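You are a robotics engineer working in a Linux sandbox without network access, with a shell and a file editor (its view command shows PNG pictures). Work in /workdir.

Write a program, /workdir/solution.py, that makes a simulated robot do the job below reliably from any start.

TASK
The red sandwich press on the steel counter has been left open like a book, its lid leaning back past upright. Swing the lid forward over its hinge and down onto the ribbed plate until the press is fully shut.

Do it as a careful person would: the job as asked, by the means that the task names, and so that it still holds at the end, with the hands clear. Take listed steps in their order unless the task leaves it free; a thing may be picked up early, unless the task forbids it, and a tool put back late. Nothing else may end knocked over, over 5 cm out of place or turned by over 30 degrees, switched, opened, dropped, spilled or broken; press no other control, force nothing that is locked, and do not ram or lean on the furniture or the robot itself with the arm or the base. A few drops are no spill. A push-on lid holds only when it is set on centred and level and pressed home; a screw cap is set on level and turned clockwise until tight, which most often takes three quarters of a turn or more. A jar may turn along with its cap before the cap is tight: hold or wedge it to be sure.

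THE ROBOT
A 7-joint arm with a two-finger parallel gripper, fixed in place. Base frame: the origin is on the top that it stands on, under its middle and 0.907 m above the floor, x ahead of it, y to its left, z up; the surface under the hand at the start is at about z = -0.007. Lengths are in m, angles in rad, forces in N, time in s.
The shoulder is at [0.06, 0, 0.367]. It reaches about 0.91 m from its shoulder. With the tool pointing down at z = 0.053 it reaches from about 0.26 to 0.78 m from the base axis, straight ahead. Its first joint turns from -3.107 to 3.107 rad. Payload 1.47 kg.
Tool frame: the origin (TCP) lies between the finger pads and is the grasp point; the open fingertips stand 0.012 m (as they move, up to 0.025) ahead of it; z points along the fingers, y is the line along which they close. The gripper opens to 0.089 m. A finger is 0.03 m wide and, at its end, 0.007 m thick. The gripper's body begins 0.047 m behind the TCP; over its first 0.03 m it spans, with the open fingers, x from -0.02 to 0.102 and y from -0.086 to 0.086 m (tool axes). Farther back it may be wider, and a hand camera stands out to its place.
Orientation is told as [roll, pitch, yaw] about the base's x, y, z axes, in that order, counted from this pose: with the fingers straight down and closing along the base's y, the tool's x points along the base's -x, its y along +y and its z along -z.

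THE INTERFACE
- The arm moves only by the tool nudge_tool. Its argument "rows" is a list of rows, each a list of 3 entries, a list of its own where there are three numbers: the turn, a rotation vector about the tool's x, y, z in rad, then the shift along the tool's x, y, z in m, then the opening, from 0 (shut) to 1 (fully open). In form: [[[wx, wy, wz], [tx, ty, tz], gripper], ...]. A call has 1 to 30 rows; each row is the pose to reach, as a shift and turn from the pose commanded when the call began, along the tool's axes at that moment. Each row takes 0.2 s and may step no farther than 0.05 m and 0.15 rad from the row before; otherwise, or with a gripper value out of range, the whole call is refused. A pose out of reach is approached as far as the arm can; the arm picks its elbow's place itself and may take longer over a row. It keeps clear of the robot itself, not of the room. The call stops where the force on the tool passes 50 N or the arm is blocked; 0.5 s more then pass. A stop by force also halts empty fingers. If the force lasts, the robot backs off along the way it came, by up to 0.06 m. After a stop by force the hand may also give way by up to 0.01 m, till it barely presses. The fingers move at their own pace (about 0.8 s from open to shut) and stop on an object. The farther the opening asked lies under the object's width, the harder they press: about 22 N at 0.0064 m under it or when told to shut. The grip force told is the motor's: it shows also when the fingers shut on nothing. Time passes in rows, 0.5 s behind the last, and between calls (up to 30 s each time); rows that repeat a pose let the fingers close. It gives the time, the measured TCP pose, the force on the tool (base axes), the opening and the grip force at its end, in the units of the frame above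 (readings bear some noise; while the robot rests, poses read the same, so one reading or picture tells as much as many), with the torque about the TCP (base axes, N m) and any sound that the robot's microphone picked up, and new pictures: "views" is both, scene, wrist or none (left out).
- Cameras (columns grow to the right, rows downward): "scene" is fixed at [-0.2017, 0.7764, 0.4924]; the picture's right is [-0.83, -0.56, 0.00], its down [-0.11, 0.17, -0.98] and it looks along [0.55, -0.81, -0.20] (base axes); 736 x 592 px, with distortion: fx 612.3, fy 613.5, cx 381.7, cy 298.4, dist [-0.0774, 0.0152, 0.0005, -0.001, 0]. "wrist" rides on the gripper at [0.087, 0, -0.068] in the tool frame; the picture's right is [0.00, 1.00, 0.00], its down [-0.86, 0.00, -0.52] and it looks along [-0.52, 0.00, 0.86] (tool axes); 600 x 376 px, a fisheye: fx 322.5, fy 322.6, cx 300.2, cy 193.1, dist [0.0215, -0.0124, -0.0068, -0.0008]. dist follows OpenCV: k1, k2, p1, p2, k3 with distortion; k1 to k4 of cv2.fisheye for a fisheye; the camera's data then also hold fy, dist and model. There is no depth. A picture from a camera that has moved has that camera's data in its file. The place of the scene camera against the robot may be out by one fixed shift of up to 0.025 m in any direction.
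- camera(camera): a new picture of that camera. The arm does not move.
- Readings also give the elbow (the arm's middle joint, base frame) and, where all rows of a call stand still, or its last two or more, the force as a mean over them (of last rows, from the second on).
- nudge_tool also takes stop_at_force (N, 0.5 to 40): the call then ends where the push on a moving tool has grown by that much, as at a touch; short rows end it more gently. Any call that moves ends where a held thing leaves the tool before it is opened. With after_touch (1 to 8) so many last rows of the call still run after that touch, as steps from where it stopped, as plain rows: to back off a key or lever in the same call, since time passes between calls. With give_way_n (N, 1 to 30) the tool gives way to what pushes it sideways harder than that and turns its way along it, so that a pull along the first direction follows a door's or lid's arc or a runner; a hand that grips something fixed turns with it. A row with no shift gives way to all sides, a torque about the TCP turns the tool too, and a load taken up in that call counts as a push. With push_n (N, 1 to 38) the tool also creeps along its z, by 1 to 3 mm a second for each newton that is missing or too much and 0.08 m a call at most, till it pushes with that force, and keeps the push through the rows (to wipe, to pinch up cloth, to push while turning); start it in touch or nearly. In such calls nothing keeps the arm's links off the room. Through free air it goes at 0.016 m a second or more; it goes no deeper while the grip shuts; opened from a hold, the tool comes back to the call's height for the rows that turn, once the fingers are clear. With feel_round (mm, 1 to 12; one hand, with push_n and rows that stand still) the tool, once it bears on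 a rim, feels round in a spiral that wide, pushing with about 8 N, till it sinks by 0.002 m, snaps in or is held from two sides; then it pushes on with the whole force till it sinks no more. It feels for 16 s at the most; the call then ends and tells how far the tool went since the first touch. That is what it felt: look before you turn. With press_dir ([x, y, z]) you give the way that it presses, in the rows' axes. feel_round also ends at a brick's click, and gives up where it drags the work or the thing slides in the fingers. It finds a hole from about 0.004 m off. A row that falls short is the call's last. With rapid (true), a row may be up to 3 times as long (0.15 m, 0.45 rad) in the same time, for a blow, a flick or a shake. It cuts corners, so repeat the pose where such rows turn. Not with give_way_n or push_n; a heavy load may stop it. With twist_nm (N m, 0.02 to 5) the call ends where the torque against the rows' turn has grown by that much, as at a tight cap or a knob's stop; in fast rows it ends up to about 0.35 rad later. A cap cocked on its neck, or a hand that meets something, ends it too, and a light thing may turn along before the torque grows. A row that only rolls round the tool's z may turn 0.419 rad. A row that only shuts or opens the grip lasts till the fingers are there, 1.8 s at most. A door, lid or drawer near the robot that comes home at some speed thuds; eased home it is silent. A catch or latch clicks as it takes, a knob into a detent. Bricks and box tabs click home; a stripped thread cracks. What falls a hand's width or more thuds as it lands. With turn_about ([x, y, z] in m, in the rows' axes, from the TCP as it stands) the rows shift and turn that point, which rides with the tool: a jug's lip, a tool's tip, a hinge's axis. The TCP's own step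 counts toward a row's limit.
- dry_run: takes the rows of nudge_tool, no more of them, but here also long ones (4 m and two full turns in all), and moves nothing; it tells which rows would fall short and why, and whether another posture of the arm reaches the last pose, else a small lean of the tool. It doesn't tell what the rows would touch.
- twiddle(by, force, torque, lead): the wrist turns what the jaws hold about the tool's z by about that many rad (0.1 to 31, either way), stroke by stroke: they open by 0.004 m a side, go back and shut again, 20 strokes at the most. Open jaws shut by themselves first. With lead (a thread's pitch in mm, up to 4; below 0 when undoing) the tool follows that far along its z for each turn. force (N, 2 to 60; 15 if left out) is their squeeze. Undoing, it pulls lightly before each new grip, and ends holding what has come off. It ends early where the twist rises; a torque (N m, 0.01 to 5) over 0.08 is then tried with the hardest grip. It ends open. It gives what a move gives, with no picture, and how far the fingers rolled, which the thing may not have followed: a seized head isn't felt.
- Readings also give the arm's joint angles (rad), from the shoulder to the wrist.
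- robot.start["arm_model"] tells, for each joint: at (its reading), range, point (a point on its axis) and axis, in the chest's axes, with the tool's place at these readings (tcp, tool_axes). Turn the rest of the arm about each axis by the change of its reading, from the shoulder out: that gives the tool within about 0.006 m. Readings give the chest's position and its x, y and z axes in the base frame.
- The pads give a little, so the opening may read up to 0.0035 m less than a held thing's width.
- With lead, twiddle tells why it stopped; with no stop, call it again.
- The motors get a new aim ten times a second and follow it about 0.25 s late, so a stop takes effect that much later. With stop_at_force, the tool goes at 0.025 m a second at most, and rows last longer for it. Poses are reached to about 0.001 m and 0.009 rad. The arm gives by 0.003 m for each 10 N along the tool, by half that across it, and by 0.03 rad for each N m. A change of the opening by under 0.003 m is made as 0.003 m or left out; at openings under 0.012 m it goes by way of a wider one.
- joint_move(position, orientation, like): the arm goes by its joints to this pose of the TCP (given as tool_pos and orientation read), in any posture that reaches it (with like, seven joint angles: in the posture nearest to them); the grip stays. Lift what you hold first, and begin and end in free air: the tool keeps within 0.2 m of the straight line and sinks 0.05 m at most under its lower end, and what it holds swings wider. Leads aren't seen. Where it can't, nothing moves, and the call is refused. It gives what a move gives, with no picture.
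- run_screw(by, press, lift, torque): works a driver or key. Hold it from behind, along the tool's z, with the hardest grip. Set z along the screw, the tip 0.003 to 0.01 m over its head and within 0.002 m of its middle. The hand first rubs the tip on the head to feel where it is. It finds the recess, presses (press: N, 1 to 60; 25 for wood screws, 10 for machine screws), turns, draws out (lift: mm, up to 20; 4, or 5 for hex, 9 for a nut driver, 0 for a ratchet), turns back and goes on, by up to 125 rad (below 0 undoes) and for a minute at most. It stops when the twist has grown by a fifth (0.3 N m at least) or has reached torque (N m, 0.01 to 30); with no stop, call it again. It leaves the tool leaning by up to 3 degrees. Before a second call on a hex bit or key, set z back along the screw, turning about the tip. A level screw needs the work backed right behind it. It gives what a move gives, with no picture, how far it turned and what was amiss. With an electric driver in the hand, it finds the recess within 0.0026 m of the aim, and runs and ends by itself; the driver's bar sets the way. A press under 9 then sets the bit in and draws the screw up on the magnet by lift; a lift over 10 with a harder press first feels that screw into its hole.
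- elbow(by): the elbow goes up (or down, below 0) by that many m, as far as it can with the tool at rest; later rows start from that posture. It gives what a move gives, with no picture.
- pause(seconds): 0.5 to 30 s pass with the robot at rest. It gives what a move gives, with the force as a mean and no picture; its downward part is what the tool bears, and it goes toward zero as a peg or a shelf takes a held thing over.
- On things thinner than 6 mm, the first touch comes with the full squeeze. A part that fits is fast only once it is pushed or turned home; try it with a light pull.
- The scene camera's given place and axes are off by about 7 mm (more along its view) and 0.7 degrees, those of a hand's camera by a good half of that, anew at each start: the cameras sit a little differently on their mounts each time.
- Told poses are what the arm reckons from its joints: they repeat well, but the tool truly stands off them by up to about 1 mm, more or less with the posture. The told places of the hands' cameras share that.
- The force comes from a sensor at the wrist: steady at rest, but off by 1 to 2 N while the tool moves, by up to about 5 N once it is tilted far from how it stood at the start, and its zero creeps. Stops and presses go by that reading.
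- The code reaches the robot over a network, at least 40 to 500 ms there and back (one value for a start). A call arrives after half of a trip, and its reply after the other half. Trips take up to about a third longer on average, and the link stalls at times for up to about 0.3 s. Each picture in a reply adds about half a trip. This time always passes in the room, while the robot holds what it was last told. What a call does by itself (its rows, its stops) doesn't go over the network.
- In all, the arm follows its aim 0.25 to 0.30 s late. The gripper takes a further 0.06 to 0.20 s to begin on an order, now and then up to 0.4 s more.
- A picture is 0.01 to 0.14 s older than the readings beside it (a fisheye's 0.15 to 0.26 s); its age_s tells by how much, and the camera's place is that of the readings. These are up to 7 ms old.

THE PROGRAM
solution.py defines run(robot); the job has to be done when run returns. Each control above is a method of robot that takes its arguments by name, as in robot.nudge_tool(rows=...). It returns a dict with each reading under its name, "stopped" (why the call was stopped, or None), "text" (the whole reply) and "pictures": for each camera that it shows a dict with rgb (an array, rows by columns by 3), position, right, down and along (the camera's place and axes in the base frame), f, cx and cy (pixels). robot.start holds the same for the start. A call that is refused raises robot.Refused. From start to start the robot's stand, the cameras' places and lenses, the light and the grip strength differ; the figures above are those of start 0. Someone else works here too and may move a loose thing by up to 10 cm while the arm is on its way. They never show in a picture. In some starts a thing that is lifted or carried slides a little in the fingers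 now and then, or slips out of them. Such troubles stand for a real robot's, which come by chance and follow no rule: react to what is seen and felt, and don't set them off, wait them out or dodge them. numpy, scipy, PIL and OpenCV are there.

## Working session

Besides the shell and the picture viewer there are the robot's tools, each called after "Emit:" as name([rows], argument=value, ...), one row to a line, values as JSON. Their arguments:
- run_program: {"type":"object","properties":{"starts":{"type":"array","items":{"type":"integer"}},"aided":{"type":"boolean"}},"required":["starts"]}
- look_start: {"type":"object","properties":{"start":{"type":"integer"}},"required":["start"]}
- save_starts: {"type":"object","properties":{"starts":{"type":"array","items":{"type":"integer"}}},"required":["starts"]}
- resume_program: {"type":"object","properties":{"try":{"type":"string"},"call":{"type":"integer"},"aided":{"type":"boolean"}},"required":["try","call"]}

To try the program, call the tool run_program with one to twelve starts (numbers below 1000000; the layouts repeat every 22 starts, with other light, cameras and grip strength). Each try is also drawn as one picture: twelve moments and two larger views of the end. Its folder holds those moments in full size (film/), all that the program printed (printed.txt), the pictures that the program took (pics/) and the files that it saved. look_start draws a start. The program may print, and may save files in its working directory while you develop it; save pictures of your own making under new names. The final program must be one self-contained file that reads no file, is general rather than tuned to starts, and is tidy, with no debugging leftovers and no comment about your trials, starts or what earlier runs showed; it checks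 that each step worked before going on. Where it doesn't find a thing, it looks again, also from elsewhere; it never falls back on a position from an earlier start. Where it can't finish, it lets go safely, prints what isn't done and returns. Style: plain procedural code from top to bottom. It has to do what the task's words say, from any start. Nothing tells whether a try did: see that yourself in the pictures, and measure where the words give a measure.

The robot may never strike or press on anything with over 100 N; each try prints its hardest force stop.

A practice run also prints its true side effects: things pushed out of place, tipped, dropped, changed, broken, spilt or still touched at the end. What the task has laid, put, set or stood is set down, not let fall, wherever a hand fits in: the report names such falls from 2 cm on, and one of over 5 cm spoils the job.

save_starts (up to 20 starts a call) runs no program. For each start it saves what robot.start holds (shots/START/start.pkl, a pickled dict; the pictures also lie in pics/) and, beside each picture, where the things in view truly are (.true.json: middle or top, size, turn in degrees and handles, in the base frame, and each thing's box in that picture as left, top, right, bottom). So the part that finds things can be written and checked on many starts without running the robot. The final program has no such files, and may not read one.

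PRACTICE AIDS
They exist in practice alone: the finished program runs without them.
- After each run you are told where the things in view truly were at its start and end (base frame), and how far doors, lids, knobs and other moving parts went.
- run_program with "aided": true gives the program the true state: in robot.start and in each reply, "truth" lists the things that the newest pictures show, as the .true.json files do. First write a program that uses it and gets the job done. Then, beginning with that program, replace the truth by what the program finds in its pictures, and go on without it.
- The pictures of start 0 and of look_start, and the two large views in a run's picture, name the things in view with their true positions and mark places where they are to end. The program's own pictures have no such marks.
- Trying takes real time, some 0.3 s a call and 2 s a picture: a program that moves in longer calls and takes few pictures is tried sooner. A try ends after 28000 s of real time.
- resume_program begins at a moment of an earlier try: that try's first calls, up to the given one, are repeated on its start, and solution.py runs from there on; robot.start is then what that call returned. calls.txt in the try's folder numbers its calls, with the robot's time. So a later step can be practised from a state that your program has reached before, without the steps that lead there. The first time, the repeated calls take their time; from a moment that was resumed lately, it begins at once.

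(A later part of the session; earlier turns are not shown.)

Emit:
run_program(starts=[0,1,3,7,9,11,12,13,14,16,18,19], aided=true)

```text
start 0: the program ran to its end; ended at 38 s after 15 calls; force stops 0; side effects: none; picture: runs/003_start0/film.png
truly, at the start (base frame, m): sandwich press plate middle [0.504, 0.084, 0.199], turned to 100.0 degrees (shut 0.0, open 100.0)
truly, at the end (base frame, m): sandwich press plate middle [0.367, 0.21, 0.086], turned to -0.0 degrees (shut 0.0, open 100.0); sandwich press middle [0.384, 0.194, 0.027], turned -133.0 degrees; sandwich press switch middle [0.209, 0.206, 0.021], turned to -7.0 degrees (shut -7.0, open 7.0)
truly, parts that move: sandwich press plate turns from 0 (shut) to 100 (open) degrees: 100 at the start, -0 to 100 on the way, -0 at the end; sandwich press switch turns from -7 (shut) to 7 (open) degrees: -7 at the start, -7 to -7 on the way, -7 at the end
 0.3118] | orientation: [0.503, -0.005, -2.316] | wrist_force: [-3.9, 1.8, -0.3] | moment: [-0.12, -0.53, 0.12] | gripper_width: 0.0216 | grasp_force: 21.6 | joint angles: [1.227, -0.3, -0.248, 2.428, -0.618, 1.182, 0.459]  None []
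   radial 2.1 tang(open+) -3.5 axial -1.3 r 0.3000 a -0.0007
swing 62 time: 23.9 | tool_pos: [0.3022, 0.2687, 0.2599] | orientation: [0.609, -0.002, -2.312] | wrist_force: [-5.3, -1.8, -3.3] | moment: [-0.35, -0.55, 0.26] | gripper_width: 0.0216 | grasp_force: 21.7 | joint angles: [1.285, -0.124, -0.122, 2.433, -0.649, 1.15, 0.705]  None []
   radial -0.1 tang(open+) -4.3 axial -4.9 r 0.3002 a -0.0010
swing 77 time: 25.6 | tool_pos: [0.2703, 0.2979, 0.195] | orientation: [0.715, -0.005, -2.314] | wrist_force: [-7.0, -5.6, -4.7] | moment: [-0.32, -0.61, 0.32] | gripper_width: 0.0216 | grasp_force: 22.1 | joint angles: [1.339, 0.133, -0.038, 2.372, -0.695, 1.127, 0.935]  None []
   radial -0.8 tang(open+) -4.8 axial -8.9 r 0.3011 a -0.0011
swing 92 time: 27.4 | tool_pos: [0.2519, 0.3154, 0.1208] | orientation: [0.817, -0.004, -2.316] | wrist_force: [-6.9, -5.3, -5.1] | moment: [-0.5, -0.49, 0.37] | gripper_width: 0.0216 | grasp_force: 22.2 | joint angles: [1.454, 0.424, -0.073, 2.262, -0.733, 1.094, 1.115]  None []
   radial 0.5 tang(open+) -5.3 axial -8.6 r 0.3021 a -0.0007
time: 32.0
tool_pos: [0.2486, 0.3189, 0.079]
orientation: [0.815, -0.004, -2.314]
wrist_force: [-5.8, -5.2, 1.7]
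moment: [-0.47, -0.43, 0.35]
gripper_width: 0.0216
grasp_force: 21.5
joint angles: [1.452, 0.546, -0.07, 2.224, -0.757, 1.028, 1.178]
elbow: [0.087, 0.1949, 0.5901]
joints allow a turn about the tool's z of: [2.094, -4.363]
chest position: [0.0001, 0.0001, 0.3671]
chest axes: [[1.0, 0.0, 0.0], [0.0, 1.0, 0.0], [0.0, 0.0, 1.0]]
stopped in row 19: the force on the tool changed by as much as was asked; the commanded pose now lies on the row's line, as far along as the tool got
open time: 34.5 | tool_pos: [0.2485, 0.3189, 0.0789] | orientation: [0.815, -0.003, -2.312] | wrist_force: [-4.4, -0.3, -1.4] | mean force: [-4.46, -1.03, -0.99] | moment: [-0.08, -0.54, 0.34] | gripper_width: 0.0439 | grasp_force: 0.1 | joint angles: [1.452, 0.548, -0.07, 2.224, -0.757, 1.028, 1.176]  None []
back time: 38.1 | tool_pos: [0.3728, 0.2556, 0.3946] | orientation: [-0.011, 0.017, -2.314] | wrist_force: [0.0, 0.0, -0.2] | moment: [0.0, 0.01, 0.01] | gripper_width: 0.0439 | grasp_force: 0.0 | joint angles: [1.175, -0.297, -0.436, 2.124, -0.117, 1.272, -0.038]  None []

start 1: the program ran to its end; ended at 38 s after 15 calls; force stops 0; side effects: none; picture: runs/003_start1/film.png
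truly, at the start (base frame, m): sandwich press plate middle [0.537, 0.179, 0.198], turned to 100.0 degrees (shut 0.0, open 100.0)
truly, at the end (base frame, m): sandwich press plate middle [0.395, 0.305, 0.085], turned to -0.0 degrees (shut 0.0, open 100.0); sandwich press middle [0.412, 0.289, 0.025], turned -131.0 degrees; sandwich press switch middle [0.237, 0.297, 0.02], turned to -7.0 degrees (shut -7.0, open 7.0)
truly, parts that move: sandwich press plate turns from 0 (shut) to 100 (open) degrees: 100 at the start, -0 to 100 on the way, -0 at the end; sandwich press switch turns from -7 (shut) to 7 (open) degrees: -7 at the start, -7 to -7 on the way, -7 at the end
.3 | tool_pos: [0.3738, 0.3211, 0.3127] | orientation: [0.504, -0.01, -2.29] | wrist_force: [6.5, 3.1, -1.3] | moment: [-0.04, 0.08, 0.1] | gripper_width: 0.0216 | grasp_force: 27.7 | joint angles: [1.977, 0.017, -0.955, 2.117, -0.525, 1.173, 0.412]  None []
   radial -2.7 tang(open+) 1.6 axial 6.6 r 0.3019 a -0.0013
swing 62 time: 24.2 | tool_pos: [0.3295, 0.3594, 0.2594] | orientation: [0.604, -0.009, -2.29] | wrist_force: [3.9, -0.5, -2.7] | moment: [0.01, 0.26, -0.04] | gripper_width: 0.0216 | grasp_force: 28.0 | joint angles: [2.054, 0.253, -0.92, 2.115, -0.424, 1.098, 0.517]  None []
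   radial -4.2 tang(open+) 0.1 axial 2.2 r 0.3011 a -0.0018
swing 77 time: 26.0 | tool_pos: [0.2968, 0.3879, 0.1932] | orientation: [0.716, -0.009, -2.292] | wrist_force: [-1.1, -6.2, -2.4] | moment: [-0.33, 0.48, 0.1] | gripper_width: 0.0216 | grasp_force: 27.7 | joint angles: [2.028, 0.511, -0.791, 2.053, -0.339, 1.049, 0.614]  None []
   radial -4.0 tang(open+) -0.8 axial -5.4 r 0.3012 a -0.0020
swing 92 time: 27.7 | tool_pos: [0.2799, 0.4068, 0.1198] | orientation: [0.815, 0.002, -2.291] | wrist_force: [-0.4, -7.8, -2.3] | moment: [-0.08, 0.29, 0.09] | gripper_width: 0.0216 | grasp_force: 27.6 | joint angles: [1.943, 0.745, -0.632, 1.939, -0.33, 1.03, 0.744]  None []
   radial -5.2 tang(open+) -1.3 axial -6.1 r 0.3021 a 0.0010
time: 32.3
tool_pos: [0.2763, 0.4101, 0.0764]
orientation: [0.824, -0.003, -2.297]
wrist_force: [2.2, -4.2, 1.8]
moment: [0.33, 0.33, 0.02]
gripper_width: 0.0216
grasp_force: 27.7
joint angles: [1.902, 0.857, -0.579, 1.887, -0.302, 0.99, 0.775]
elbow: [0.0059, 0.2459, 0.526]
joints allow a turn about the tool's z of: [0.0, -4.189]
chest position: [-0.0, -0.0, 0.3671]
chest axes: [[1.0, 0.0, 0.0], [0.0, 1.0, 0.0], [0.0, 0.0, 1.0]]
stopped in row 19: the force on the tool changed by as much as was asked; the commanded pose now lies on the row's line, as far along as the tool got
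open time: 34.0 | tool_pos: [0.2763, 0.4101, 0.0763] | orientation: [0.824, -0.003, -2.297] | wrist_force: [2.7, -2.7, 0.9] | mean force: [2.73, -2.98, 1.08] | moment: [0.33, 0.35, 0.03] | gripper_width: 0.0439 | grasp_force: 0.0 | joint angles: [1.902, 0.857, -0.579, 1.887, -0.302, 0.99, 0.775]  None []
back time: 37.5 | tool_pos: [0.4007, 0.352, 0.3932] | orientation: [-0.002, 0.002, -2.289] | wrist_force: [0.3, -0.4, -0.2] | moment: [0.05, 0.03, 0.01] | gripper_width: 0.0439 | grasp_force: 0.0 | joint angles: [1.468, 0.045, -0.684, 1.81, 0.031, 1.295, -0.075]  None []

start 3: the program crashed; ended at 20 s after 13 calls; force stops 0; side effects: none; picture: runs/003_start3/film.png
truly, at the start (base frame, m): sandwich press plate middle [0.509, 0.036, 0.198], turned to 100.0 degrees (shut 0.0, open 100.0)
truly, at the end (base frame, m): sandwich press plate middle [0.509, 0.036, 0.198], turned to 100.0 degrees (shut 0.0, open 100.0)
truly, parts that move: sandwich press plate turns from 0 (shut) to 100 (open) degrees: 100 at the start, 100 to 100 on the way, 100 at the end
ist_force: [-0.1, 0.2, 0.4] | moment: [-0.03, -0.02, -0.02] | gripper_width: 0.0 | grasp_force: 22.4 | joint angles: [-1.934, -1.532, 0.414, 1.709, 1.18, 2.695, 3.068]  None []
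   radial 0.4 tang(open+) -0.1 axial 0.1 r 0.4631 a -0.0072
swing 32 time: 14.7 | tool_pos: [0.3745, 0.1778, 0.5011] | orientation: [0.0, 0.002, -0.7] | wrist_force: [-0.1, 0.1, 0.6] | moment: [-0.01, -0.02, -0.02] | gripper_width: 0.0 | grasp_force: 22.3 | joint angles: [-1.934, -1.532, 0.414, 1.709, 1.18, 2.695, 3.068]  None []
   radial 0.6 tang(open+) 0.1 axial -0.0 r 0.4631 a -0.0072
swing 47 time: 15.8 | tool_pos: [0.3745, 0.1778, 0.5011] | orientation: [0.0, 0.002, -0.7] | wrist_force: [-0.2, -0.1, 0.5] | moment: [0.02, -0.02, -0.01] | gripper_width: 0.0 | grasp_force: 22.2 | joint angles: [-1.934, -1.532, 0.414, 1.709, 1.18, 2.695, 3.068]  None []
   radial 0.5 tang(open+) 0.1 axial -0.2 r 0.4631 a -0.0072
swing 62 time: 16.8 | tool_pos: [0.3745, 0.1778, 0.5011] | orientation: [0.0, 0.002, -0.7] | wrist_force: [0.0, 0.0, 0.4] | moment: [-0.01, 0.0, -0.02] | gripper_width: 0.0 | grasp_force: 22.6 | joint angles: [-1.934, -1.532, 0.414, 1.709, 1.18, 2.695, 3.068]  None []
   radial 0.4 tang(open+) 0.1 axial 0.0 r 0.4631 a -0.0072
swing 77 time: 17.9 | tool_pos: [0.3745, 0.1778, 0.5011] | orientation: [0.0, 0.002, -0.7] | wrist_force: [-0.1, 0.1, 0.3] | moment: [-0.01, -0.02, 0.0] | gripper_width: 0.0 | grasp_force: 23.0 | joint angles: [-1.934, -1.532, 0.414, 1.709, 1.18, 2.695, 3.068]  None []
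   radial 0.3 tang(open+) -0.0 axial -0.0 r 0.4631 a -0.0072
swing 92 time: 19.0 | tool_pos: [0.3745, 0.1778, 0.5011] | orientation: [0.0, 0.002, -0.7] | wrist_force: [0.0, -0.2, 0.4] | moment: [0.04, 0.0, -0.01] | gripper_width: 0.0 | grasp_force: 22.5 | joint angles: [-1.934, -1.532, 0.414, 1.709, 1.18, 2.695, 3.068]  None []
   radial 0.3 tang(open+) 0.3 axial -0.1 r 0.4631 a -0.0072
Traceback (most recent call last):
  File "solution.py", line 58, in run
    r = robot.nudge_tool(rows=rows_through(r, poses, 0.0), stop_at_force=8)
Refused: the rows must be a list of 1 to 30 entries

start 7: the program crashed; ended at 18 s after 13 calls; force stops 0; side effects: none; picture: runs/003_start7/film.png
truly, at the start (base frame, m): sandwich press plate middle [0.561, 0.136, 0.205], turned to 100.0 degrees (shut 0.0, open 100.0)
truly, at the end (base frame, m): sandwich press plate middle [0.561, 0.136, 0.205], turned to 100.0 degrees (shut 0.0, open 100.0)
truly, parts that move: sandwich press plate turns from 0 (shut) to 100 (open) degrees: 100 at the start, 100 to 100 on the way, 100 at the end
.2, 0.3] | moment: [0.03, -0.03, 0.0] | gripper_width: 0.0 | grasp_force: 23.7 | joint angles: [-1.967, -1.499, 0.431, 1.503, 1.531, 2.717, 3.058]  None []
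   radial 0.3 tang(open+) 0.2 axial -0.2 r 0.4510 a -0.0219
swing 32 time: 14.3 | tool_pos: [0.4196, 0.2454, 0.5009] | orientation: [-0.007, 0.005, -0.319] | wrist_force: [0.1, -0.1, 0.3] | moment: [0.0, 0.0, 0.0] | gripper_width: 0.0 | grasp_force: 22.7 | joint angles: [-1.967, -1.499, 0.431, 1.503, 1.531, 2.717, 3.058]  None []
   radial 0.2 tang(open+) 0.2 axial 0.0 r 0.4510 a -0.0219
swing 47 time: 15.1 | tool_pos: [0.4196, 0.2454, 0.5009] | orientation: [-0.007, 0.005, -0.319] | wrist_force: [-0.3, -0.2, 0.1] | moment: [0.03, -0.05, 0.0] | gripper_width: 0.0 | grasp_force: 22.6 | joint angles: [-1.967, -1.499, 0.431, 1.503, 1.531, 2.717, 3.058]  None []
   radial 0.1 tang(open+) -0.0 axial -0.4 r 0.4510 a -0.0219
swing 62 time: 16.0 | tool_pos: [0.4196, 0.2454, 0.5009] | orientation: [-0.007, 0.005, -0.319] | wrist_force: [0.1, -0.3, 0.4] | moment: [0.04, 0.0, 0.0] | gripper_width: 0.0 | grasp_force: 22.8 | joint angles: [-1.967, -1.499, 0.431, 1.503, 1.531, 2.717, 3.058]  None []
   radial 0.3 tang(open+) 0.4 axial -0.1 r 0.4510 a -0.0219
swing 77 time: 16.8 | tool_pos: [0.4196, 0.2454, 0.5009] | orientation: [-0.007, 0.005, -0.319] | wrist_force: [-0.2, -0.1, 0.1] | moment: [0.0, -0.04, 0.0] | gripper_width: 0.0 | grasp_force: 23.0 | joint angles: [-1.967, -1.499, 0.431, 1.503, 1.531, 2.717, 3.058]  None []
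   radial 0.1 tang(open+) -0.0 axial -0.2 r 0.4510 a -0.0219
swing 92 time: 17.7 | tool_pos: [0.4196, 0.2454, 0.5009] | orientation: [-0.007, 0.005, -0.319] | wrist_force: [-0.2, -0.1, 0.3] | moment: [0.01, -0.04, 0.0] | gripper_width: 0.0 | grasp_force: 23.0 | joint angles: [-1.967, -1.499, 0.431, 1.503, 1.531, 2.717, 3.058]  None []
   radial 0.3 tang(open+) 0.0 axial -0.2 r 0.4510 a -0.0219
Traceback (most recent call last):
  File "solution.py", line 58, in run
    r = robot.nudge_tool(rows=rows_through(r, poses, 0.0), stop_at_force=8)
Refused: the rows must be a list of 1 to 30 entries

start 9: the program ran to its end; ended at 39 s after 15 calls; force stops 0; side effects: none; picture: runs/003_start9/film.png
truly, at the start (base frame, m): sandwich press plate middle [0.513, 0.097, 0.204], turned to 100.0 degrees (shut 0.0, open 100.0)
truly, at the end (base frame, m): sandwich press plate middle [0.374, 0.222, 0.091], turned to -0.0 degrees (shut 0.0, open 100.0); sandwich press middle [0.391, 0.207, 0.031], turned -132.0 degrees; sandwich press switch middle [0.216, 0.218, 0.026], turned to -7.0 degrees (shut -7.0, open 7.0)
truly, parts that move: sandwich press plate turns from 0 (shut) to 100 (open) degrees: 100 at the start, -0 to 100 on the way, -0 at the end; sandwich press switch turns from -7 (shut) to 7 (open) degrees: -7 at the start, -7 to -7 on the way, -7 at the end
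.2408, 0.3156] | orientation: [0.499, -0.005, -2.304] | wrist_force: [-5.4, -2.7, 1.5] | moment: [-0.08, -0.15, 0.01] | gripper_width: 0.0211 | grasp_force: 19.9 | joint angles: [1.176, -0.258, -0.204, 2.384, -0.597, 1.169, 0.426]  None []
   radial 2.5 tang(open+) -1.0 axial -5.6 r 0.2995 a -0.0003
swing 62 time: 24.9 | tool_pos: [0.3097, 0.2801, 0.2627] | orientation: [0.613, -0.009, -2.311] | wrist_force: [-2.9, -2.8, -2.7] | moment: [-0.35, -0.06, 0.13] | gripper_width: 0.0218 | grasp_force: 19.7 | joint angles: [1.236, -0.082, -0.079, 2.381, -0.641, 1.159, 0.684]  None []
   radial -1.5 tang(open+) -2.2 axial -4.0 r 0.2994 a -0.0001
swing 77 time: 26.6 | tool_pos: [0.2781, 0.3088, 0.1995] | orientation: [0.711, -0.002, -2.307] | wrist_force: [-2.9, -5.4, -3.6] | moment: [-0.33, 0.06, 0.11] | gripper_width: 0.0218 | grasp_force: 19.5 | joint angles: [1.29, 0.148, -0.002, 2.332, -0.703, 1.134, 0.915]  None []
   radial -2.9 tang(open+) -2.6 axial -5.9 r 0.3007 a -0.0001
swing 92 time: 28.2 | tool_pos: [0.26, 0.327, 0.1252] | orientation: [0.819, 0.002, -2.305] | wrist_force: [-3.6, -5.6, -3.9] | moment: [-0.37, -0.02, 0.06] | gripper_width: 0.0218 | grasp_force: 20.3 | joint angles: [1.4, 0.435, -0.026, 2.224, -0.761, 1.119, 1.108]  None []
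   radial -1.8 tang(open+) -3.6 axial -6.6 r 0.3019 a 0.0013
time: 32.5
tool_pos: [0.2563, 0.3307, 0.0834]
orientation: [0.817, 0.003, -2.302]
wrist_force: [-0.4, -0.6, 0.9]
moment: [0.01, -0.01, -0.04]
gripper_width: 0.0218
grasp_force: 19.6
joint angles: [1.401, 0.555, -0.026, 2.185, -0.789, 1.056, 1.173]
elbow: [0.0949, 0.196, 0.588]
joints allow a turn about the tool's z of: [2.094, -4.363]
chest position: [-0.0001, 0.0001, 0.367]
chest axes: [[1.0, 0.0, 0.0], [0.0, 1.0, 0.0], [0.0, 0.0, 1.0]]
stopped in row 19: the force on the tool changed by as much as was asked; the commanded pose now lies on the row's line, as far along as the tool got
open time: 34.4 | tool_pos: [0.2563, 0.3307, 0.0834] | orientation: [0.817, 0.003, -2.302] | wrist_force: [0.0, -0.3, 0.1] | mean force: [-0.02, -0.23, 0.25] | moment: [0.04, 0.01, 0.02] | gripper_width: 0.0439 | grasp_force: 0.1 | joint angles: [1.401, 0.557, -0.026, 2.185, -0.789, 1.056, 1.173]  None []
back time: 38.6 | tool_pos: [0.3787, 0.2711, 0.3978] | orientation: [-0.004, 0.002, -2.306] | wrist_force: [0.2, -0.1, 0.2] | moment: [0.01, 0.02, -0.01] | gripper_width: 0.0439 | grasp_force: 0.1 | joint angles: [1.044, -0.216, -0.307, 2.056, -0.065, 1.292, -0.077]  None []

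start 11: the program crashed; ended at 17 s after 13 calls; force stops 0; side effects: none; picture: runs/003_start11/film.png
truly, at the start (base frame, m): sandwich press plate middle [0.558, 0.098, 0.2], turned to 100.0 degrees (shut 0.0, open 100.0)
truly, at the end (base frame, m): sandwich press plate middle [0.558, 0.098, 0.2], turned to 100.0 degrees (shut 0.0, open 100.0)
truly, parts that move: sandwich press plate turns from 0 (shut) to 100 (open) degrees: 100 at the start, 100 to 100 on the way, 100 at the end
orce: [-0.3, 0.1, -0.1] | moment: [-0.02, -0.05, -0.01] | gripper_width: 0.0 | grasp_force: 19.3 | joint angles: [-1.997, -1.518, 0.421, 1.566, 1.456, 2.719, 3.06]  None []
   radial -0.0 tang(open+) -0.3 axial -0.1 r 0.4560 a -0.0160
swing 32 time: 13.0 | tool_pos: [0.418, 0.2168, 0.4994] | orientation: [0.0, 0.0, -0.447] | wrist_force: [-0.1, 0.1, 0.0] | moment: [-0.01, -0.03, -0.01] | gripper_width: 0.0 | grasp_force: 18.3 | joint angles: [-1.997, -1.518, 0.421, 1.566, 1.456, 2.719, 3.06]  None []
   radial 0.0 tang(open+) -0.1 axial -0.0 r 0.4560 a -0.0160
swing 47 time: 13.9 | tool_pos: [0.418, 0.2168, 0.4994] | orientation: [0.0, 0.0, -0.447] | wrist_force: [0.1, 0.2, -0.1] | moment: [-0.04, 0.01, -0.01] | gripper_width: 0.0 | grasp_force: 19.2 | joint angles: [-1.997, -1.518, 0.421, 1.566, 1.456, 2.719, 3.06]  None []
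   radial -0.1 tang(open+) -0.1 axial 0.2 r 0.4560 a -0.0160
swing 62 time: 14.8 | tool_pos: [0.418, 0.2168, 0.4994] | orientation: [0.0, 0.0, -0.447] | wrist_force: [0.1, 0.0, 0.0] | moment: [0.0, 0.01, -0.01] | gripper_width: 0.0 | grasp_force: 19.9 | joint angles: [-1.997, -1.518, 0.421, 1.566, 1.456, 2.719, 3.06]  None []
   radial -0.0 tang(open+) 0.1 axial 0.1 r 0.4560 a -0.0160
swing 77 time: 15.6 | tool_pos: [0.418, 0.2168, 0.4994] | orientation: [0.0, 0.0, -0.447] | wrist_force: [-0.1, -0.1, -0.2] | moment: [0.01, -0.01, 0.0] | gripper_width: 0.0 | grasp_force: 19.3 | joint angles: [-1.997, -1.518, 0.421, 1.566, 1.456, 2.719, 3.06]  None []
   radial -0.2 tang(open+) -0.1 axial -0.1 r 0.4560 a -0.0160
swing 92 time: 16.5 | tool_pos: [0.418, 0.2168, 0.4994] | orientation: [0.0, 0.0, -0.447] | wrist_force: [-0.2, 0.0, -0.1] | moment: [0.0, -0.03, -0.01] | gripper_width: 0.0 | grasp_force: 18.8 | joint angles: [-1.997, -1.518, 0.421, 1.566, 1.456, 2.719, 3.06]  None []
   radial -0.0 tang(open+) -0.2 axial -0.1 r 0.4560 a -0.0160
Traceback (most recent call last):
  File "solution.py", line 58, in run
    r = robot.nudge_tool(rows=rows_through(r, poses, 0.0), stop_at_force=8)
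Refused: the rows must be a list of 1 to 30 entries

start 12: the program ran to its end; ended at 36 s after 15 calls; force stops 0; side effects: none; picture: runs/003_start12/film.png
truly, at the start (base frame, m): sandwich press plate middle [0.505, 0.111, 0.203], turned to 100.0 degrees (shut 0.0, open 100.0)
truly, at the end (base frame, m): sandwich press plate middle [0.363, 0.233, 0.09], turned to -0.0 degrees (shut 0.0, open 100.0); sandwich press middle [0.38, 0.218, 0.03], turned -131.0 degrees; sandwich press switch middle [0.205, 0.224, 0.024], turned to -7.0 degrees (shut -7.0, open 7.0)
truly, parts that move: sandwich press plate turns from 0 (shut) to 100 (open) degrees: 100 at the start, -0 to 100 on the way, -0 at the end; sandwich press switch turns from -7 (shut) to 7 (open) degrees: -7 at the start, -7 to -7 on the way, -7 at the end
3412, 0.2506, 0.3151] | orientation: [0.499, -0.004, -2.276] | wrist_force: [-2.8, -3.0, -1.1] | moment: [-0.27, -0.28, 0.02] | gripper_width: 0.0211 | grasp_force: 27.7 | joint angles: [1.169, -0.262, -0.161, 2.389, -0.586, 1.168, 0.429]  None []
   radial -0.8 tang(open+) -0.8 axial -4.1 r 0.2994 a -0.0004
swing 62 time: 23.3 | tool_pos: [0.2964, 0.2887, 0.2636] | orientation: [0.615, -0.009, -2.283] | wrist_force: [-3.5, -5.1, -3.1] | moment: [-0.44, -0.14, 0.04] | gripper_width: 0.0216 | grasp_force: 27.7 | joint angles: [1.232, -0.082, -0.031, 2.379, -0.63, 1.168, 0.689]  None []
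   radial -2.5 tang(open+) -1.9 axial -6.2 r 0.3004 a -0.0006
swing 77 time: 24.9 | tool_pos: [0.2642, 0.3183, 0.1999] | orientation: [0.71, -0.001, -2.281] | wrist_force: [-2.6, -5.0, -3.7] | moment: [-0.35, -0.21, 0.0] | gripper_width: 0.0216 | grasp_force: 27.5 | joint angles: [1.29, 0.155, 0.044, 2.321, -0.696, 1.148, 0.925]  None []
   radial -2.8 tang(open+) -2.8 axial -5.5 r 0.3020 a 0.0010
swing 92 time: 26.5 | tool_pos: [0.245, 0.3351, 0.1252] | orientation: [0.818, 0.002, -2.278] | wrist_force: [-2.8, -4.8, -3.4] | moment: [-0.35, -0.22, -0.03] | gripper_width: 0.0216 | grasp_force: 27.2 | joint angles: [1.405, 0.438, 0.01, 2.215, -0.761, 1.136, 1.119]  None []
   radial -1.6 tang(open+) -3.2 axial -5.5 r 0.3026 a 0.0013
time: 30.9
tool_pos: [0.2414, 0.3385, 0.0827]
orientation: [0.815, 0.002, -2.276]
wrist_force: [-0.3, 0.8, 0.4]
moment: [-0.26, -0.25, 0.03]
gripper_width: 0.0216
grasp_force: 27.6
joint angles: [1.408, 0.56, 0.009, 2.176, -0.791, 1.072, 1.182]
elbow: [0.092, 0.1979, 0.587]
joints allow a turn about the tool's z of: [2.094, -4.363]
chest position: [0.0001, -0.0002, 0.367]
chest axes: [[1.0, 0.0, 0.0], [0.0, 1.0, 0.0], [0.0, 0.0, 1.0]]
stopped in row 19: the force on the tool changed by as much as was asked; the commanded pose now lies on the row's line, as far along as the tool got
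open time: 32.5 | tool_pos: [0.2414, 0.3385, 0.0826] | orientation: [0.815, 0.002, -2.276] | wrist_force: [-0.1, 0.4, 0.2] | mean force: [-0.11, 0.33, 0.15] | moment: [-0.03, -0.01, -0.02] | gripper_width: 0.0439 | grasp_force: 0.0 | joint angles: [1.408, 0.56, 0.009, 2.176, -0.791, 1.073, 1.182]  None []
back time: 35.9 | tool_pos: [0.3668, 0.282, 0.3974] | orientation: [0.0, -0.004, -2.274] | wrist_force: [0.1, 0.1, -0.2] | moment: [-0.01, 0.0, 0.0] | gripper_width: 0.0439 | grasp_force: 0.0 | joint angles: [1.045, -0.216, -0.272, 2.058, -0.059, 1.297, -0.072]  None []

start 13: the program ran to its end; ended at 42 s after 15 calls; force stops 0; side effects: none; picture: runs/003_start13/film.png
truly, at the start (base frame, m): sandwich press plate middle [0.549, 0.16, 0.2], turned to 100.0 degrees (shut 0.0, open 100.0)
truly, at the end (base frame, m): sandwich press plate middle [0.414, 0.289, 0.087], turned to -0.0 degrees (shut 0.0, open 100.0); sandwich press middle [0.431, 0.273, 0.028], turned -134.0 degrees; sandwich press switch middle [0.256, 0.289, 0.022], turned to -7.0 degrees (shut -7.0, open 7.0)
truly, parts that move: sandwich press plate turns from 0 (shut) to 100 (open) degrees: 100 at the start, -0 to 100 on the way, -0 at the end; sandwich press switch turns from -7 (shut) to 7 (open) degrees: -7 at the start, -7 to -7 on the way, -7 at the end
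ool_pos: [0.3938, 0.3094, 0.3138] | orientation: [0.499, -0.002, -2.333] | wrist_force: [0.8, 2.5, 0.9] | moment: [-0.21, -0.02, -0.09] | gripper_width: 0.0213 | grasp_force: 24.2 | joint angles: [1.944, 0.031, -0.981, 2.107, -0.513, 1.154, 0.398]  None []
   radial 1.4 tang(open+) -0.4 axial 2.4 r 0.3002 a 0.0002
swing 62 time: 27.0 | tool_pos: [0.3525, 0.3488, 0.2618] | orientation: [0.615, -0.005, -2.335] | wrist_force: [2.2, 1.7, -2.6] | moment: [-0.32, 0.04, -0.08] | gripper_width: 0.0213 | grasp_force: 23.3 | joint angles: [2.007, 0.274, -0.93, 2.098, -0.419, 1.096, 0.503]  None []
   radial -2.0 tang(open+) -1.7 axial 2.7 r 0.2994 a 0.0001
swing 77 time: 28.8 | tool_pos: [0.3205, 0.3794, 0.1971] | orientation: [0.71, -0.005, -2.339] | wrist_force: [3.4, 0.2, -4.2] | moment: [-0.44, 0.18, -0.13] | gripper_width: 0.0215 | grasp_force: 23.9 | joint angles: [1.977, 0.517, -0.803, 2.039, -0.328, 1.049, 0.595]  None []
   radial -3.9 tang(open+) -2.8 axial 2.5 r 0.3009 a 0.0000
swing 92 time: 30.6 | tool_pos: [0.3011, 0.3975, 0.1219] | orientation: [0.817, -0.004, -2.337] | wrist_force: [1.9, -3.3, -4.5] | moment: [-0.49, 0.28, -0.18] | gripper_width: 0.0215 | grasp_force: 23.8 | joint angles: [1.915, 0.759, -0.66, 1.93, -0.304, 1.03, 0.714]  None []
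   radial -4.4 tang(open+) -3.7 axial -1.1 r 0.3026 a -0.0003
time: 35.0
tool_pos: [0.2973, 0.4014, 0.0821]
orientation: [0.813, 0.002, -2.332]
wrist_force: [0.2, -3.5, 1.2]
moment: [-0.28, 0.34, -0.16]
gripper_width: 0.0215
grasp_force: 23.9
joint angles: [1.881, 0.848, -0.613, 1.901, -0.284, 0.972, 0.749]
elbow: [0.0131, 0.2461, 0.528]
joints allow a turn about the tool's z of: [0.175, -4.189]
chest position: [-0.0001, -0.0, 0.367]
chest axes: [[1.0, 0.0, 0.0], [0.0, 1.0, 0.0], [0.0, 0.0, 1.0]]
stopped in row 18: the force on the tool changed by as much as was asked; the commanded pose now lies on the row's line, as far along as the tool got
open time: 37.6 | tool_pos: [0.2973, 0.4013, 0.082] | orientation: [0.813, 0.0, -2.33] | wrist_force: [1.7, 0.4, -0.2] | mean force: [1.62, -0.01, -0.11] | moment: [-0.06, 0.16, -0.16] | gripper_width: 0.044 | grasp_force: 0.1 | joint angles: [1.881, 0.848, -0.613, 1.901, -0.284, 0.972, 0.749]  None []
back time: 41.2 | tool_pos: [0.4203, 0.3353, 0.3963] | orientation: [-0.007, 0.019, -2.337] | wrist_force: [0.3, 0.1, -0.2] | moment: [-0.01, 0.04, 0.01] | gripper_width: 0.044 | grasp_force: 0.1 | joint angles: [1.471, 0.038, -0.74, 1.813, 0.037, 1.281, -0.082]  None []

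start 14: the program ran to its end; ended at 38 s after 15 calls; force stops 0; side effects: none; picture: runs/003_start14/film.png
truly, at the start (base frame, m): sandwich press plate middle [0.538, 0.041, 0.206], turned to 100.0 degrees (shut 0.0, open 100.0)
truly, at the end (base frame, m): sandwich press plate middle [0.417, 0.189, 0.093], turned to -0.0 degrees (shut 0.0, open 100.0); sandwich press middle [0.432, 0.171, 0.034], turned -140.0 degrees; sandwich press switch middle [0.26, 0.206, 0.028], turned to -7.0 degrees (shut -7.0, open 7.0)
truly, parts that move: sandwich press plate turns from 0 (shut) to 100 (open) degrees: 100 at the start, -0 to 100 on the way, -0 at the end; sandwich press switch turns from -7 (shut) to 7 (open) degrees: -7 at the start, -7 to -7 on the way, -7 at the end
tool_pos: [0.3988, 0.207, 0.3205] | orientation: [0.505, -0.019, -2.443] | wrist_force: [6.0, 5.5, 1.0] | moment: [-0.28, 0.14, 0.09] | gripper_width: 0.0215 | grasp_force: 27.6 | joint angles: [1.299, -0.213, -0.459, 2.306, -0.634, 1.211, 0.435]  None []
   radial 1.0 tang(open+) 0.2 axial 8.1 r 0.3021 a -0.0017
swing 62 time: 24.4 | tool_pos: [0.3604, 0.2514, 0.2664] | orientation: [0.611, -0.016, -2.444] | wrist_force: [2.6, 1.7, -0.9] | moment: [-0.44, 0.34, 0.15] | gripper_width: 0.0215 | grasp_force: 28.2 | joint angles: [1.354, -0.042, -0.354, 2.325, -0.648, 1.168, 0.656]  None []
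   radial -0.9 tang(open+) -0.5 axial 3.1 r 0.3011 a -0.0028
swing 77 time: 26.2 | tool_pos: [0.3342, 0.2836, 0.201] | orientation: [0.71, -0.009, -2.447] | wrist_force: [-3.6, -2.8, -1.2] | moment: [-0.62, 0.61, 0.18] | gripper_width: 0.0215 | grasp_force: 27.6 | joint angles: [1.396, 0.192, -0.279, 2.283, -0.66, 1.112, 0.85]  None []
   radial -0.4 tang(open+) -1.1 axial -4.6 r 0.3002 a -0.0024
swing 92 time: 28.0 | tool_pos: [0.3213, 0.3057, 0.1262] | orientation: [0.818, 0.0, -2.454] | wrist_force: [-3.4, -5.2, -2.7] | moment: [-0.59, 0.54, -0.01] | gripper_width: 0.0215 | grasp_force: 28.1 | joint angles: [1.485, 0.485, -0.295, 2.176, -0.653, 1.058, 0.998]  None []
   radial -2.3 tang(open+) -2.3 axial -5.9 r 0.3010 a 0.0018
time: 32.6
tool_pos: [0.3175, 0.3104, 0.0831]
orientation: [0.817, 0.0, -2.45]
wrist_force: [0.8, -1.6, 0.6]
moment: [0.02, 0.32, -0.11]
gripper_width: 0.0215
grasp_force: 27.8
joint angles: [1.471, 0.606, -0.272, 2.138, -0.653, 0.986, 1.049]
elbow: [0.0949, 0.2059, 0.5791]
joints allow a turn about the tool's z of: [2.269, -4.363]
chest position: [-0.0, -0.0001, 0.3669]
chest axes: [[1.0, 0.0, 0.0], [0.0, 1.0, 0.0], [0.0, 0.0, 1.0]]
stopped in row 19: the force on the tool changed by as much as was asked; the commanded pose now lies on the row's line, as far along as the tool got
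open time: 34.4 | tool_pos: [0.3175, 0.3103, 0.0831] | orientation: [0.817, 0.0, -2.45] | wrist_force: [2.2, -0.4, 0.9] | mean force: [2.04, -0.38, 0.64] | moment: [0.12, 0.29, -0.15] | gripper_width: 0.044 | grasp_force: 0.2 | joint angles: [1.471, 0.606, -0.272, 2.138, -0.653, 0.986, 1.047]  None []
back time: 38.0 | tool_pos: [0.4303, 0.2332, 0.4008] | orientation: [0.002, 0.002, -2.447] | wrist_force: [0.1, -0.1, -0.1] | moment: [-0.01, 0.02, 0.0] | gripper_width: 0.044 | grasp_force: 0.0 | joint angles: [1.201, -0.175, -0.588, 1.984, -0.101, 1.302, -0.047]  None []

start 16: the program ran to its end; ended at 37 s after 15 calls; force stops 0; side effects: none; picture: runs/003_start16/film.png
truly, at the start (base frame, m): sandwich press plate middle [0.583, 0.074, 0.201], turned to 100.0 degrees (shut 0.0, open 100.0)
truly, at the end (base frame, m): sandwich press plate middle [0.462, 0.216, 0.088], turned to -0.0 degrees (shut 0.0, open 100.0); sandwich press middle [0.477, 0.198, 0.029], turned -139.0 degrees; sandwich press switch middle [0.305, 0.231, 0.023], turned to -7.0 degrees (shut -7.0, open 7.0)
truly, parts that move: sandwich press plate turns from 0 (shut) to 100 (open) degrees: 100 at the start, -0 to 100 on the way, -0 at the end; sandwich press switch turns from -7 (shut) to 7 (open) degrees: -7 at the start, -7 to -7 on the way, -7 at the end
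3, 0.2393, 0.3132] | orientation: [0.504, -0.005, -2.435] | wrist_force: [-5.0, -0.7, 1.8] | moment: [-0.16, -0.28, 0.02] | gripper_width: 0.0211 | grasp_force: 28.3 | joint angles: [2.314, 0.578, -1.691, 2.187, 0.086, 0.988, -0.14]  None []
   radial 3.0 tang(open+) -1.2 axial -4.3 r 0.3001 a -0.0002
swing 62 time: 24.0 | tool_pos: [0.4054, 0.2822, 0.2625] | orientation: [0.609, -0.002, -2.435] | wrist_force: [-2.1, -1.8, -2.3] | moment: [-0.33, -0.16, 0.03] | gripper_width: 0.0216 | grasp_force: 27.8 | joint angles: [2.279, 0.553, -1.445, 2.204, -0.066, 0.948, 0.166]  None []
   radial -1.5 tang(open+) -1.7 axial -2.8 r 0.3005 a -0.0004
swing 77 time: 25.6 | tool_pos: [0.3772, 0.3153, 0.1973] | orientation: [0.71, -0.004, -2.435] | wrist_force: [-3.1, -2.8, -2.7] | moment: [-0.32, -0.18, 0.02] | gripper_width: 0.0216 | grasp_force: 27.7 | joint angles: [2.084, 0.606, -1.089, 2.155, -0.178, 0.929, 0.428]  None []
   radial -1.3 tang(open+) -2.4 axial -4.2 r 0.3013 a -0.0003
swing 92 time: 27.2 | tool_pos: [0.361, 0.3349, 0.1221] | orientation: [0.818, -0.002, -2.433] | wrist_force: [-4.9, -3.8, -3.7] | moment: [-0.12, -0.17, 0.11] | gripper_width: 0.0216 | grasp_force: 27.9 | joint angles: [1.963, 0.812, -0.869, 2.063, -0.169, 0.899, 0.578]  None []
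   radial -0.4 tang(open+) -3.7 axial -6.2 r 0.3022 a 0.0002
time: 31.6
tool_pos: [0.3579, 0.3384, 0.0803]
orientation: [0.82, -0.001, -2.431]
wrist_force: [-0.8, -1.1, 1.2]
moment: [-0.16, 0.06, 0.0]
gripper_width: 0.0216
grasp_force: 27.9
joint angles: [1.911, 0.906, -0.794, 2.025, -0.138, 0.846, 0.611]
elbow: [0.011, 0.2511, 0.519]
joints allow a turn about the tool's z of: [0.175, -4.189]
chest position: [0.0001, 0.0001, 0.367]
chest axes: [[1.0, 0.0, 0.0], [0.0, 1.0, 0.0], [0.0, 0.0, 1.0]]
stopped in row 19: the force on the tool changed by as much as was asked; the commanded pose now lies on the row's line, as far along as the tool got
open time: 33.1 | tool_pos: [0.3579, 0.3383, 0.0802] | orientation: [0.82, -0.001, -2.431] | wrist_force: [-0.3, 0.2, 0.3] | mean force: [-0.29, -0.16, 0.34] | moment: [0.01, 0.0, 0.01] | gripper_width: 0.0439 | grasp_force: 0.0 | joint angles: [1.911, 0.906, -0.794, 2.025, -0.138, 0.846, 0.611]  None []
back time: 36.5 | tool_pos: [0.4736, 0.2652, 0.3975] | orientation: [-0.002, 0.0, -2.429] | wrist_force: [-0.3, 0.0, -0.3] | moment: [0.0, -0.05, -0.02] | gripper_width: 0.0439 | grasp_force: 0.0 | joint angles: [1.506, 0.072, -0.969, 1.789, 0.061, 1.312, -0.188]  None []

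start 18: the program ran to its end; ended at 39 s after 15 calls; force stops 0; side effects: none; picture: runs/003_start18/film.png
truly, at the start (base frame, m): sandwich press plate middle [0.535, 0.211, 0.198], turned to 100.0 degrees (shut 0.0, open 100.0)
truly, at the end (base frame, m): sandwich press plate middle [0.389, 0.327, 0.085], turned to -0.0 degrees (shut 0.0, open 100.0); sandwich press middle [0.407, 0.313, 0.026], turned -128.0 degrees; sandwich press switch middle [0.232, 0.312, 0.02], turned to -7.0 degrees (shut -7.0, open 7.0)
truly, parts that move: sandwich press plate turns from 0 (shut) to 100 (open) degrees: 100 at the start, -0 to 100 on the way, -0 at the end; sandwich press switch turns from -7 (shut) to 7 (open) degrees: -7 at the start, -7 to -7 on the way, -7 at the end
 tool_pos: [0.3662, 0.3465, 0.3095] | orientation: [0.499, 0.0, -2.243] | wrist_force: [-1.1, 2.4, 0.8] | moment: [-0.16, -0.15, -0.08] | gripper_width: 0.0211 | grasp_force: 20.5 | joint angles: [2.475, 0.459, -1.55, 2.11, -0.047, 1.035, 0.051]  None []
   radial 2.0 tang(open+) -1.5 axial 1.2 r 0.3000 a 0.0001
swing 62 time: 25.3 | tool_pos: [0.3206, 0.3816, 0.2576] | orientation: [0.611, 0.0, -2.239] | wrist_force: [1.7, 4.2, -2.5] | moment: [-0.15, -0.19, -0.05] | gripper_width: 0.0211 | grasp_force: 21.1 | joint angles: [2.316, 0.456, -1.194, 2.093, -0.202, 1.03, 0.344]  None []
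   radial -0.7 tang(open+) -2.7 axial 4.3 r 0.3002 a -0.0008
swing 77 time: 27.1 | tool_pos: [0.2873, 0.4075, 0.1934] | orientation: [0.714, 0.0, -2.239] | wrist_force: [2.4, 3.1, -3.2] | moment: [-0.18, -0.14, 0.01] | gripper_width: 0.0211 | grasp_force: 21.3 | joint angles: [2.114, 0.572, -0.859, 2.025, -0.274, 1.026, 0.555]  None []
   radial -1.4 tang(open+) -2.9 axial 3.9 r 0.3005 a -0.0012
swing 92 time: 28.9 | tool_pos: [0.2668, 0.4237, 0.1183] | orientation: [0.813, -0.005, -2.244] | wrist_force: [-0.3, -1.9, -3.9] | moment: [-0.28, -0.07, 0.02] | gripper_width: 0.0215 | grasp_force: 20.9 | joint angles: [1.92, 0.745, -0.572, 1.899, -0.367, 1.047, 0.75]  None []
   radial -1.6 tang(open+) -3.7 axial -1.7 r 0.3020 a -0.0013
time: 33.2
tool_pos: [0.2632, 0.4269, 0.078]
orientation: [0.815, -0.003, -2.241]
wrist_force: [-2.0, -3.4, -2.4]
moment: [-0.26, -0.02, 0.02]
gripper_width: 0.0215
grasp_force: 21.0
joint angles: [1.892, 0.845, -0.534, 1.861, -0.349, 0.997, 0.787]
elbow: [0.0071, 0.2448, 0.528]
joints allow a turn about the tool's z of: [0.0, -4.189]
chest position: [-0.0001, 0.0001, 0.367]
chest axes: [[1.0, 0.0, 0.0], [0.0, 1.0, 0.0], [0.0, 0.0, 1.0]]
stopped in row 18: the force on the tool changed by as much as was asked; the commanded pose now lies on the row's line, as far along as the tool got
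open time: 35.0 | tool_pos: [0.264, 0.4281, 0.078] | orientation: [0.815, 0.005, -2.241] | wrist_force: [0.0, 0.2, 0.1] | mean force: [-0.72, -0.96, -0.18] | moment: [-0.01, 0.01, -0.03] | gripper_width: 0.044 | grasp_force: 0.0 | joint angles: [1.894, 0.845, -0.536, 1.862, -0.351, 0.991, 0.794]  None []
back time: 38.7 | tool_pos: [0.3931, 0.3765, 0.3918] | orientation: [-0.005, 0.0, -2.243] | wrist_force: [0.0, -0.2, 0.1] | moment: [0.04, -0.03, 0.01] | gripper_width: 0.044 | grasp_force: 0.1 | joint angles: [1.407, 0.096, -0.59, 1.758, 0.061, 1.304, -0.098]  None []

start 19: the program ran to its end; ended at 38 s after 15 calls; force stops 0; side effects: none; picture: runs/003_start19/film.png
truly, at the start (base frame, m): sandwich press plate middle [0.517, 0.132, 0.2], turned to 100.0 degrees (shut 0.0, open 100.0)
truly, at the end (base frame, m): sandwich press plate middle [0.378, 0.258, 0.087], turned to -0.0 degrees (shut 0.0, open 100.0); sandwich press middle [0.395, 0.242, 0.028], turned -132.0 degrees; sandwich press switch middle [0.219, 0.252, 0.022], turned to -7.0 degrees (shut -7.0, open 7.0)
truly, parts that move: sandwich press plate turns from 0 (shut) to 100 (open) degrees: 100 at the start, -0 to 100 on the way, -0 at the end; sandwich press switch turns from -7 (shut) to 7 (open) degrees: -7 at the start, -7 to -7 on the way, -7 at the end
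0.3568, 0.277, 0.3131] | orientation: [0.503, 0.0, -2.304] | wrist_force: [4.8, 5.9, -1.1] | moment: [0.02, -0.26, -0.06] | gripper_width: 0.0211 | grasp_force: 24.2 | joint angles: [1.196, -0.145, -0.185, 2.283, -0.571, 1.166, 0.45]  None []
   radial -0.7 tang(open+) -1.0 axial 7.6 r 0.3008 a -0.0002
swing 62 time: 24.4 | tool_pos: [0.3132, 0.3148, 0.2614] | orientation: [0.605, -0.002, -2.302] | wrist_force: [2.2, 3.4, -1.5] | moment: [-0.06, -0.16, 0.07] | gripper_width: 0.0211 | grasp_force: 24.7 | joint angles: [1.26, 0.017, -0.08, 2.272, -0.621, 1.162, 0.686]  None []
   radial -0.5 tang(open+) -1.6 axial 4.0 r 0.3007 a -0.0014
swing 77 time: 26.1 | tool_pos: [0.2811, 0.3433, 0.1953] | orientation: [0.717, -0.009, -2.308] | wrist_force: [0.9, 1.3, -2.8] | moment: [-0.13, -0.09, 0.12] | gripper_width: 0.0211 | grasp_force: 24.9 | joint angles: [1.381, 0.258, -0.073, 2.201, -0.668, 1.161, 0.894]  None []
   radial -1.0 tang(open+) -2.6 axial 1.6 r 0.3004 a -0.0019
swing 92 time: 27.9 | tool_pos: [0.2621, 0.3604, 0.1203] | orientation: [0.822, -0.005, -2.307] | wrist_force: [-3.2, -5.4, -3.1] | moment: [-0.24, 0.03, 0.18] | gripper_width: 0.0216 | grasp_force: 24.9 | joint angles: [1.436, 0.525, -0.052, 2.089, -0.719, 1.154, 1.065]  None []
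   radial -1.8 tang(open+) -2.8 axial -6.2 r 0.3014 a -0.0019
time: 32.2
tool_pos: [0.2586, 0.3644, 0.0796]
orientation: [0.815, -0.004, -2.305]
wrist_force: [-0.7, -1.9, -3.1]
moment: [0.11, 0.16, 0.05]
gripper_width: 0.0216
grasp_force: 24.5
joint angles: [1.436, 0.635, -0.051, 2.051, -0.737, 1.093, 1.115]
elbow: [0.0922, 0.2139, 0.5719]
joints allow a turn about the tool's z of: [2.094, -4.363]
chest position: [-0.0001, -0.0001, 0.3671]
chest axes: [[1.0, 0.0, 0.0], [0.0, 1.0, 0.0], [0.0, 0.0, 1.0]]
stopped in row 19: the force on the tool changed by as much as was asked; the commanded pose now lies on the row's line, as far along as the tool got
open time: 33.9 | tool_pos: [0.2586, 0.3644, 0.0795] | orientation: [0.817, -0.004, -2.305] | wrist_force: [-0.4, -0.9, 0.7] | mean force: [-0.43, -1.01, 0.08] | moment: [0.15, 0.01, 0.12] | gripper_width: 0.044 | grasp_force: 0.0 | joint angles: [1.436, 0.635, -0.051, 2.051, -0.737, 1.093, 1.115]  None []
back time: 37.5 | tool_pos: [0.3838, 0.3063, 0.3949] | orientation: [0.0, 0.003, -2.305] | wrist_force: [0.1, -0.2, 0.2] | moment: [0.04, 0.01, 0.0] | gripper_width: 0.044 | grasp_force: 0.1 | joint angles: [1.023, -0.119, -0.25, 1.974, -0.031, 1.281, -0.052]  None []
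```

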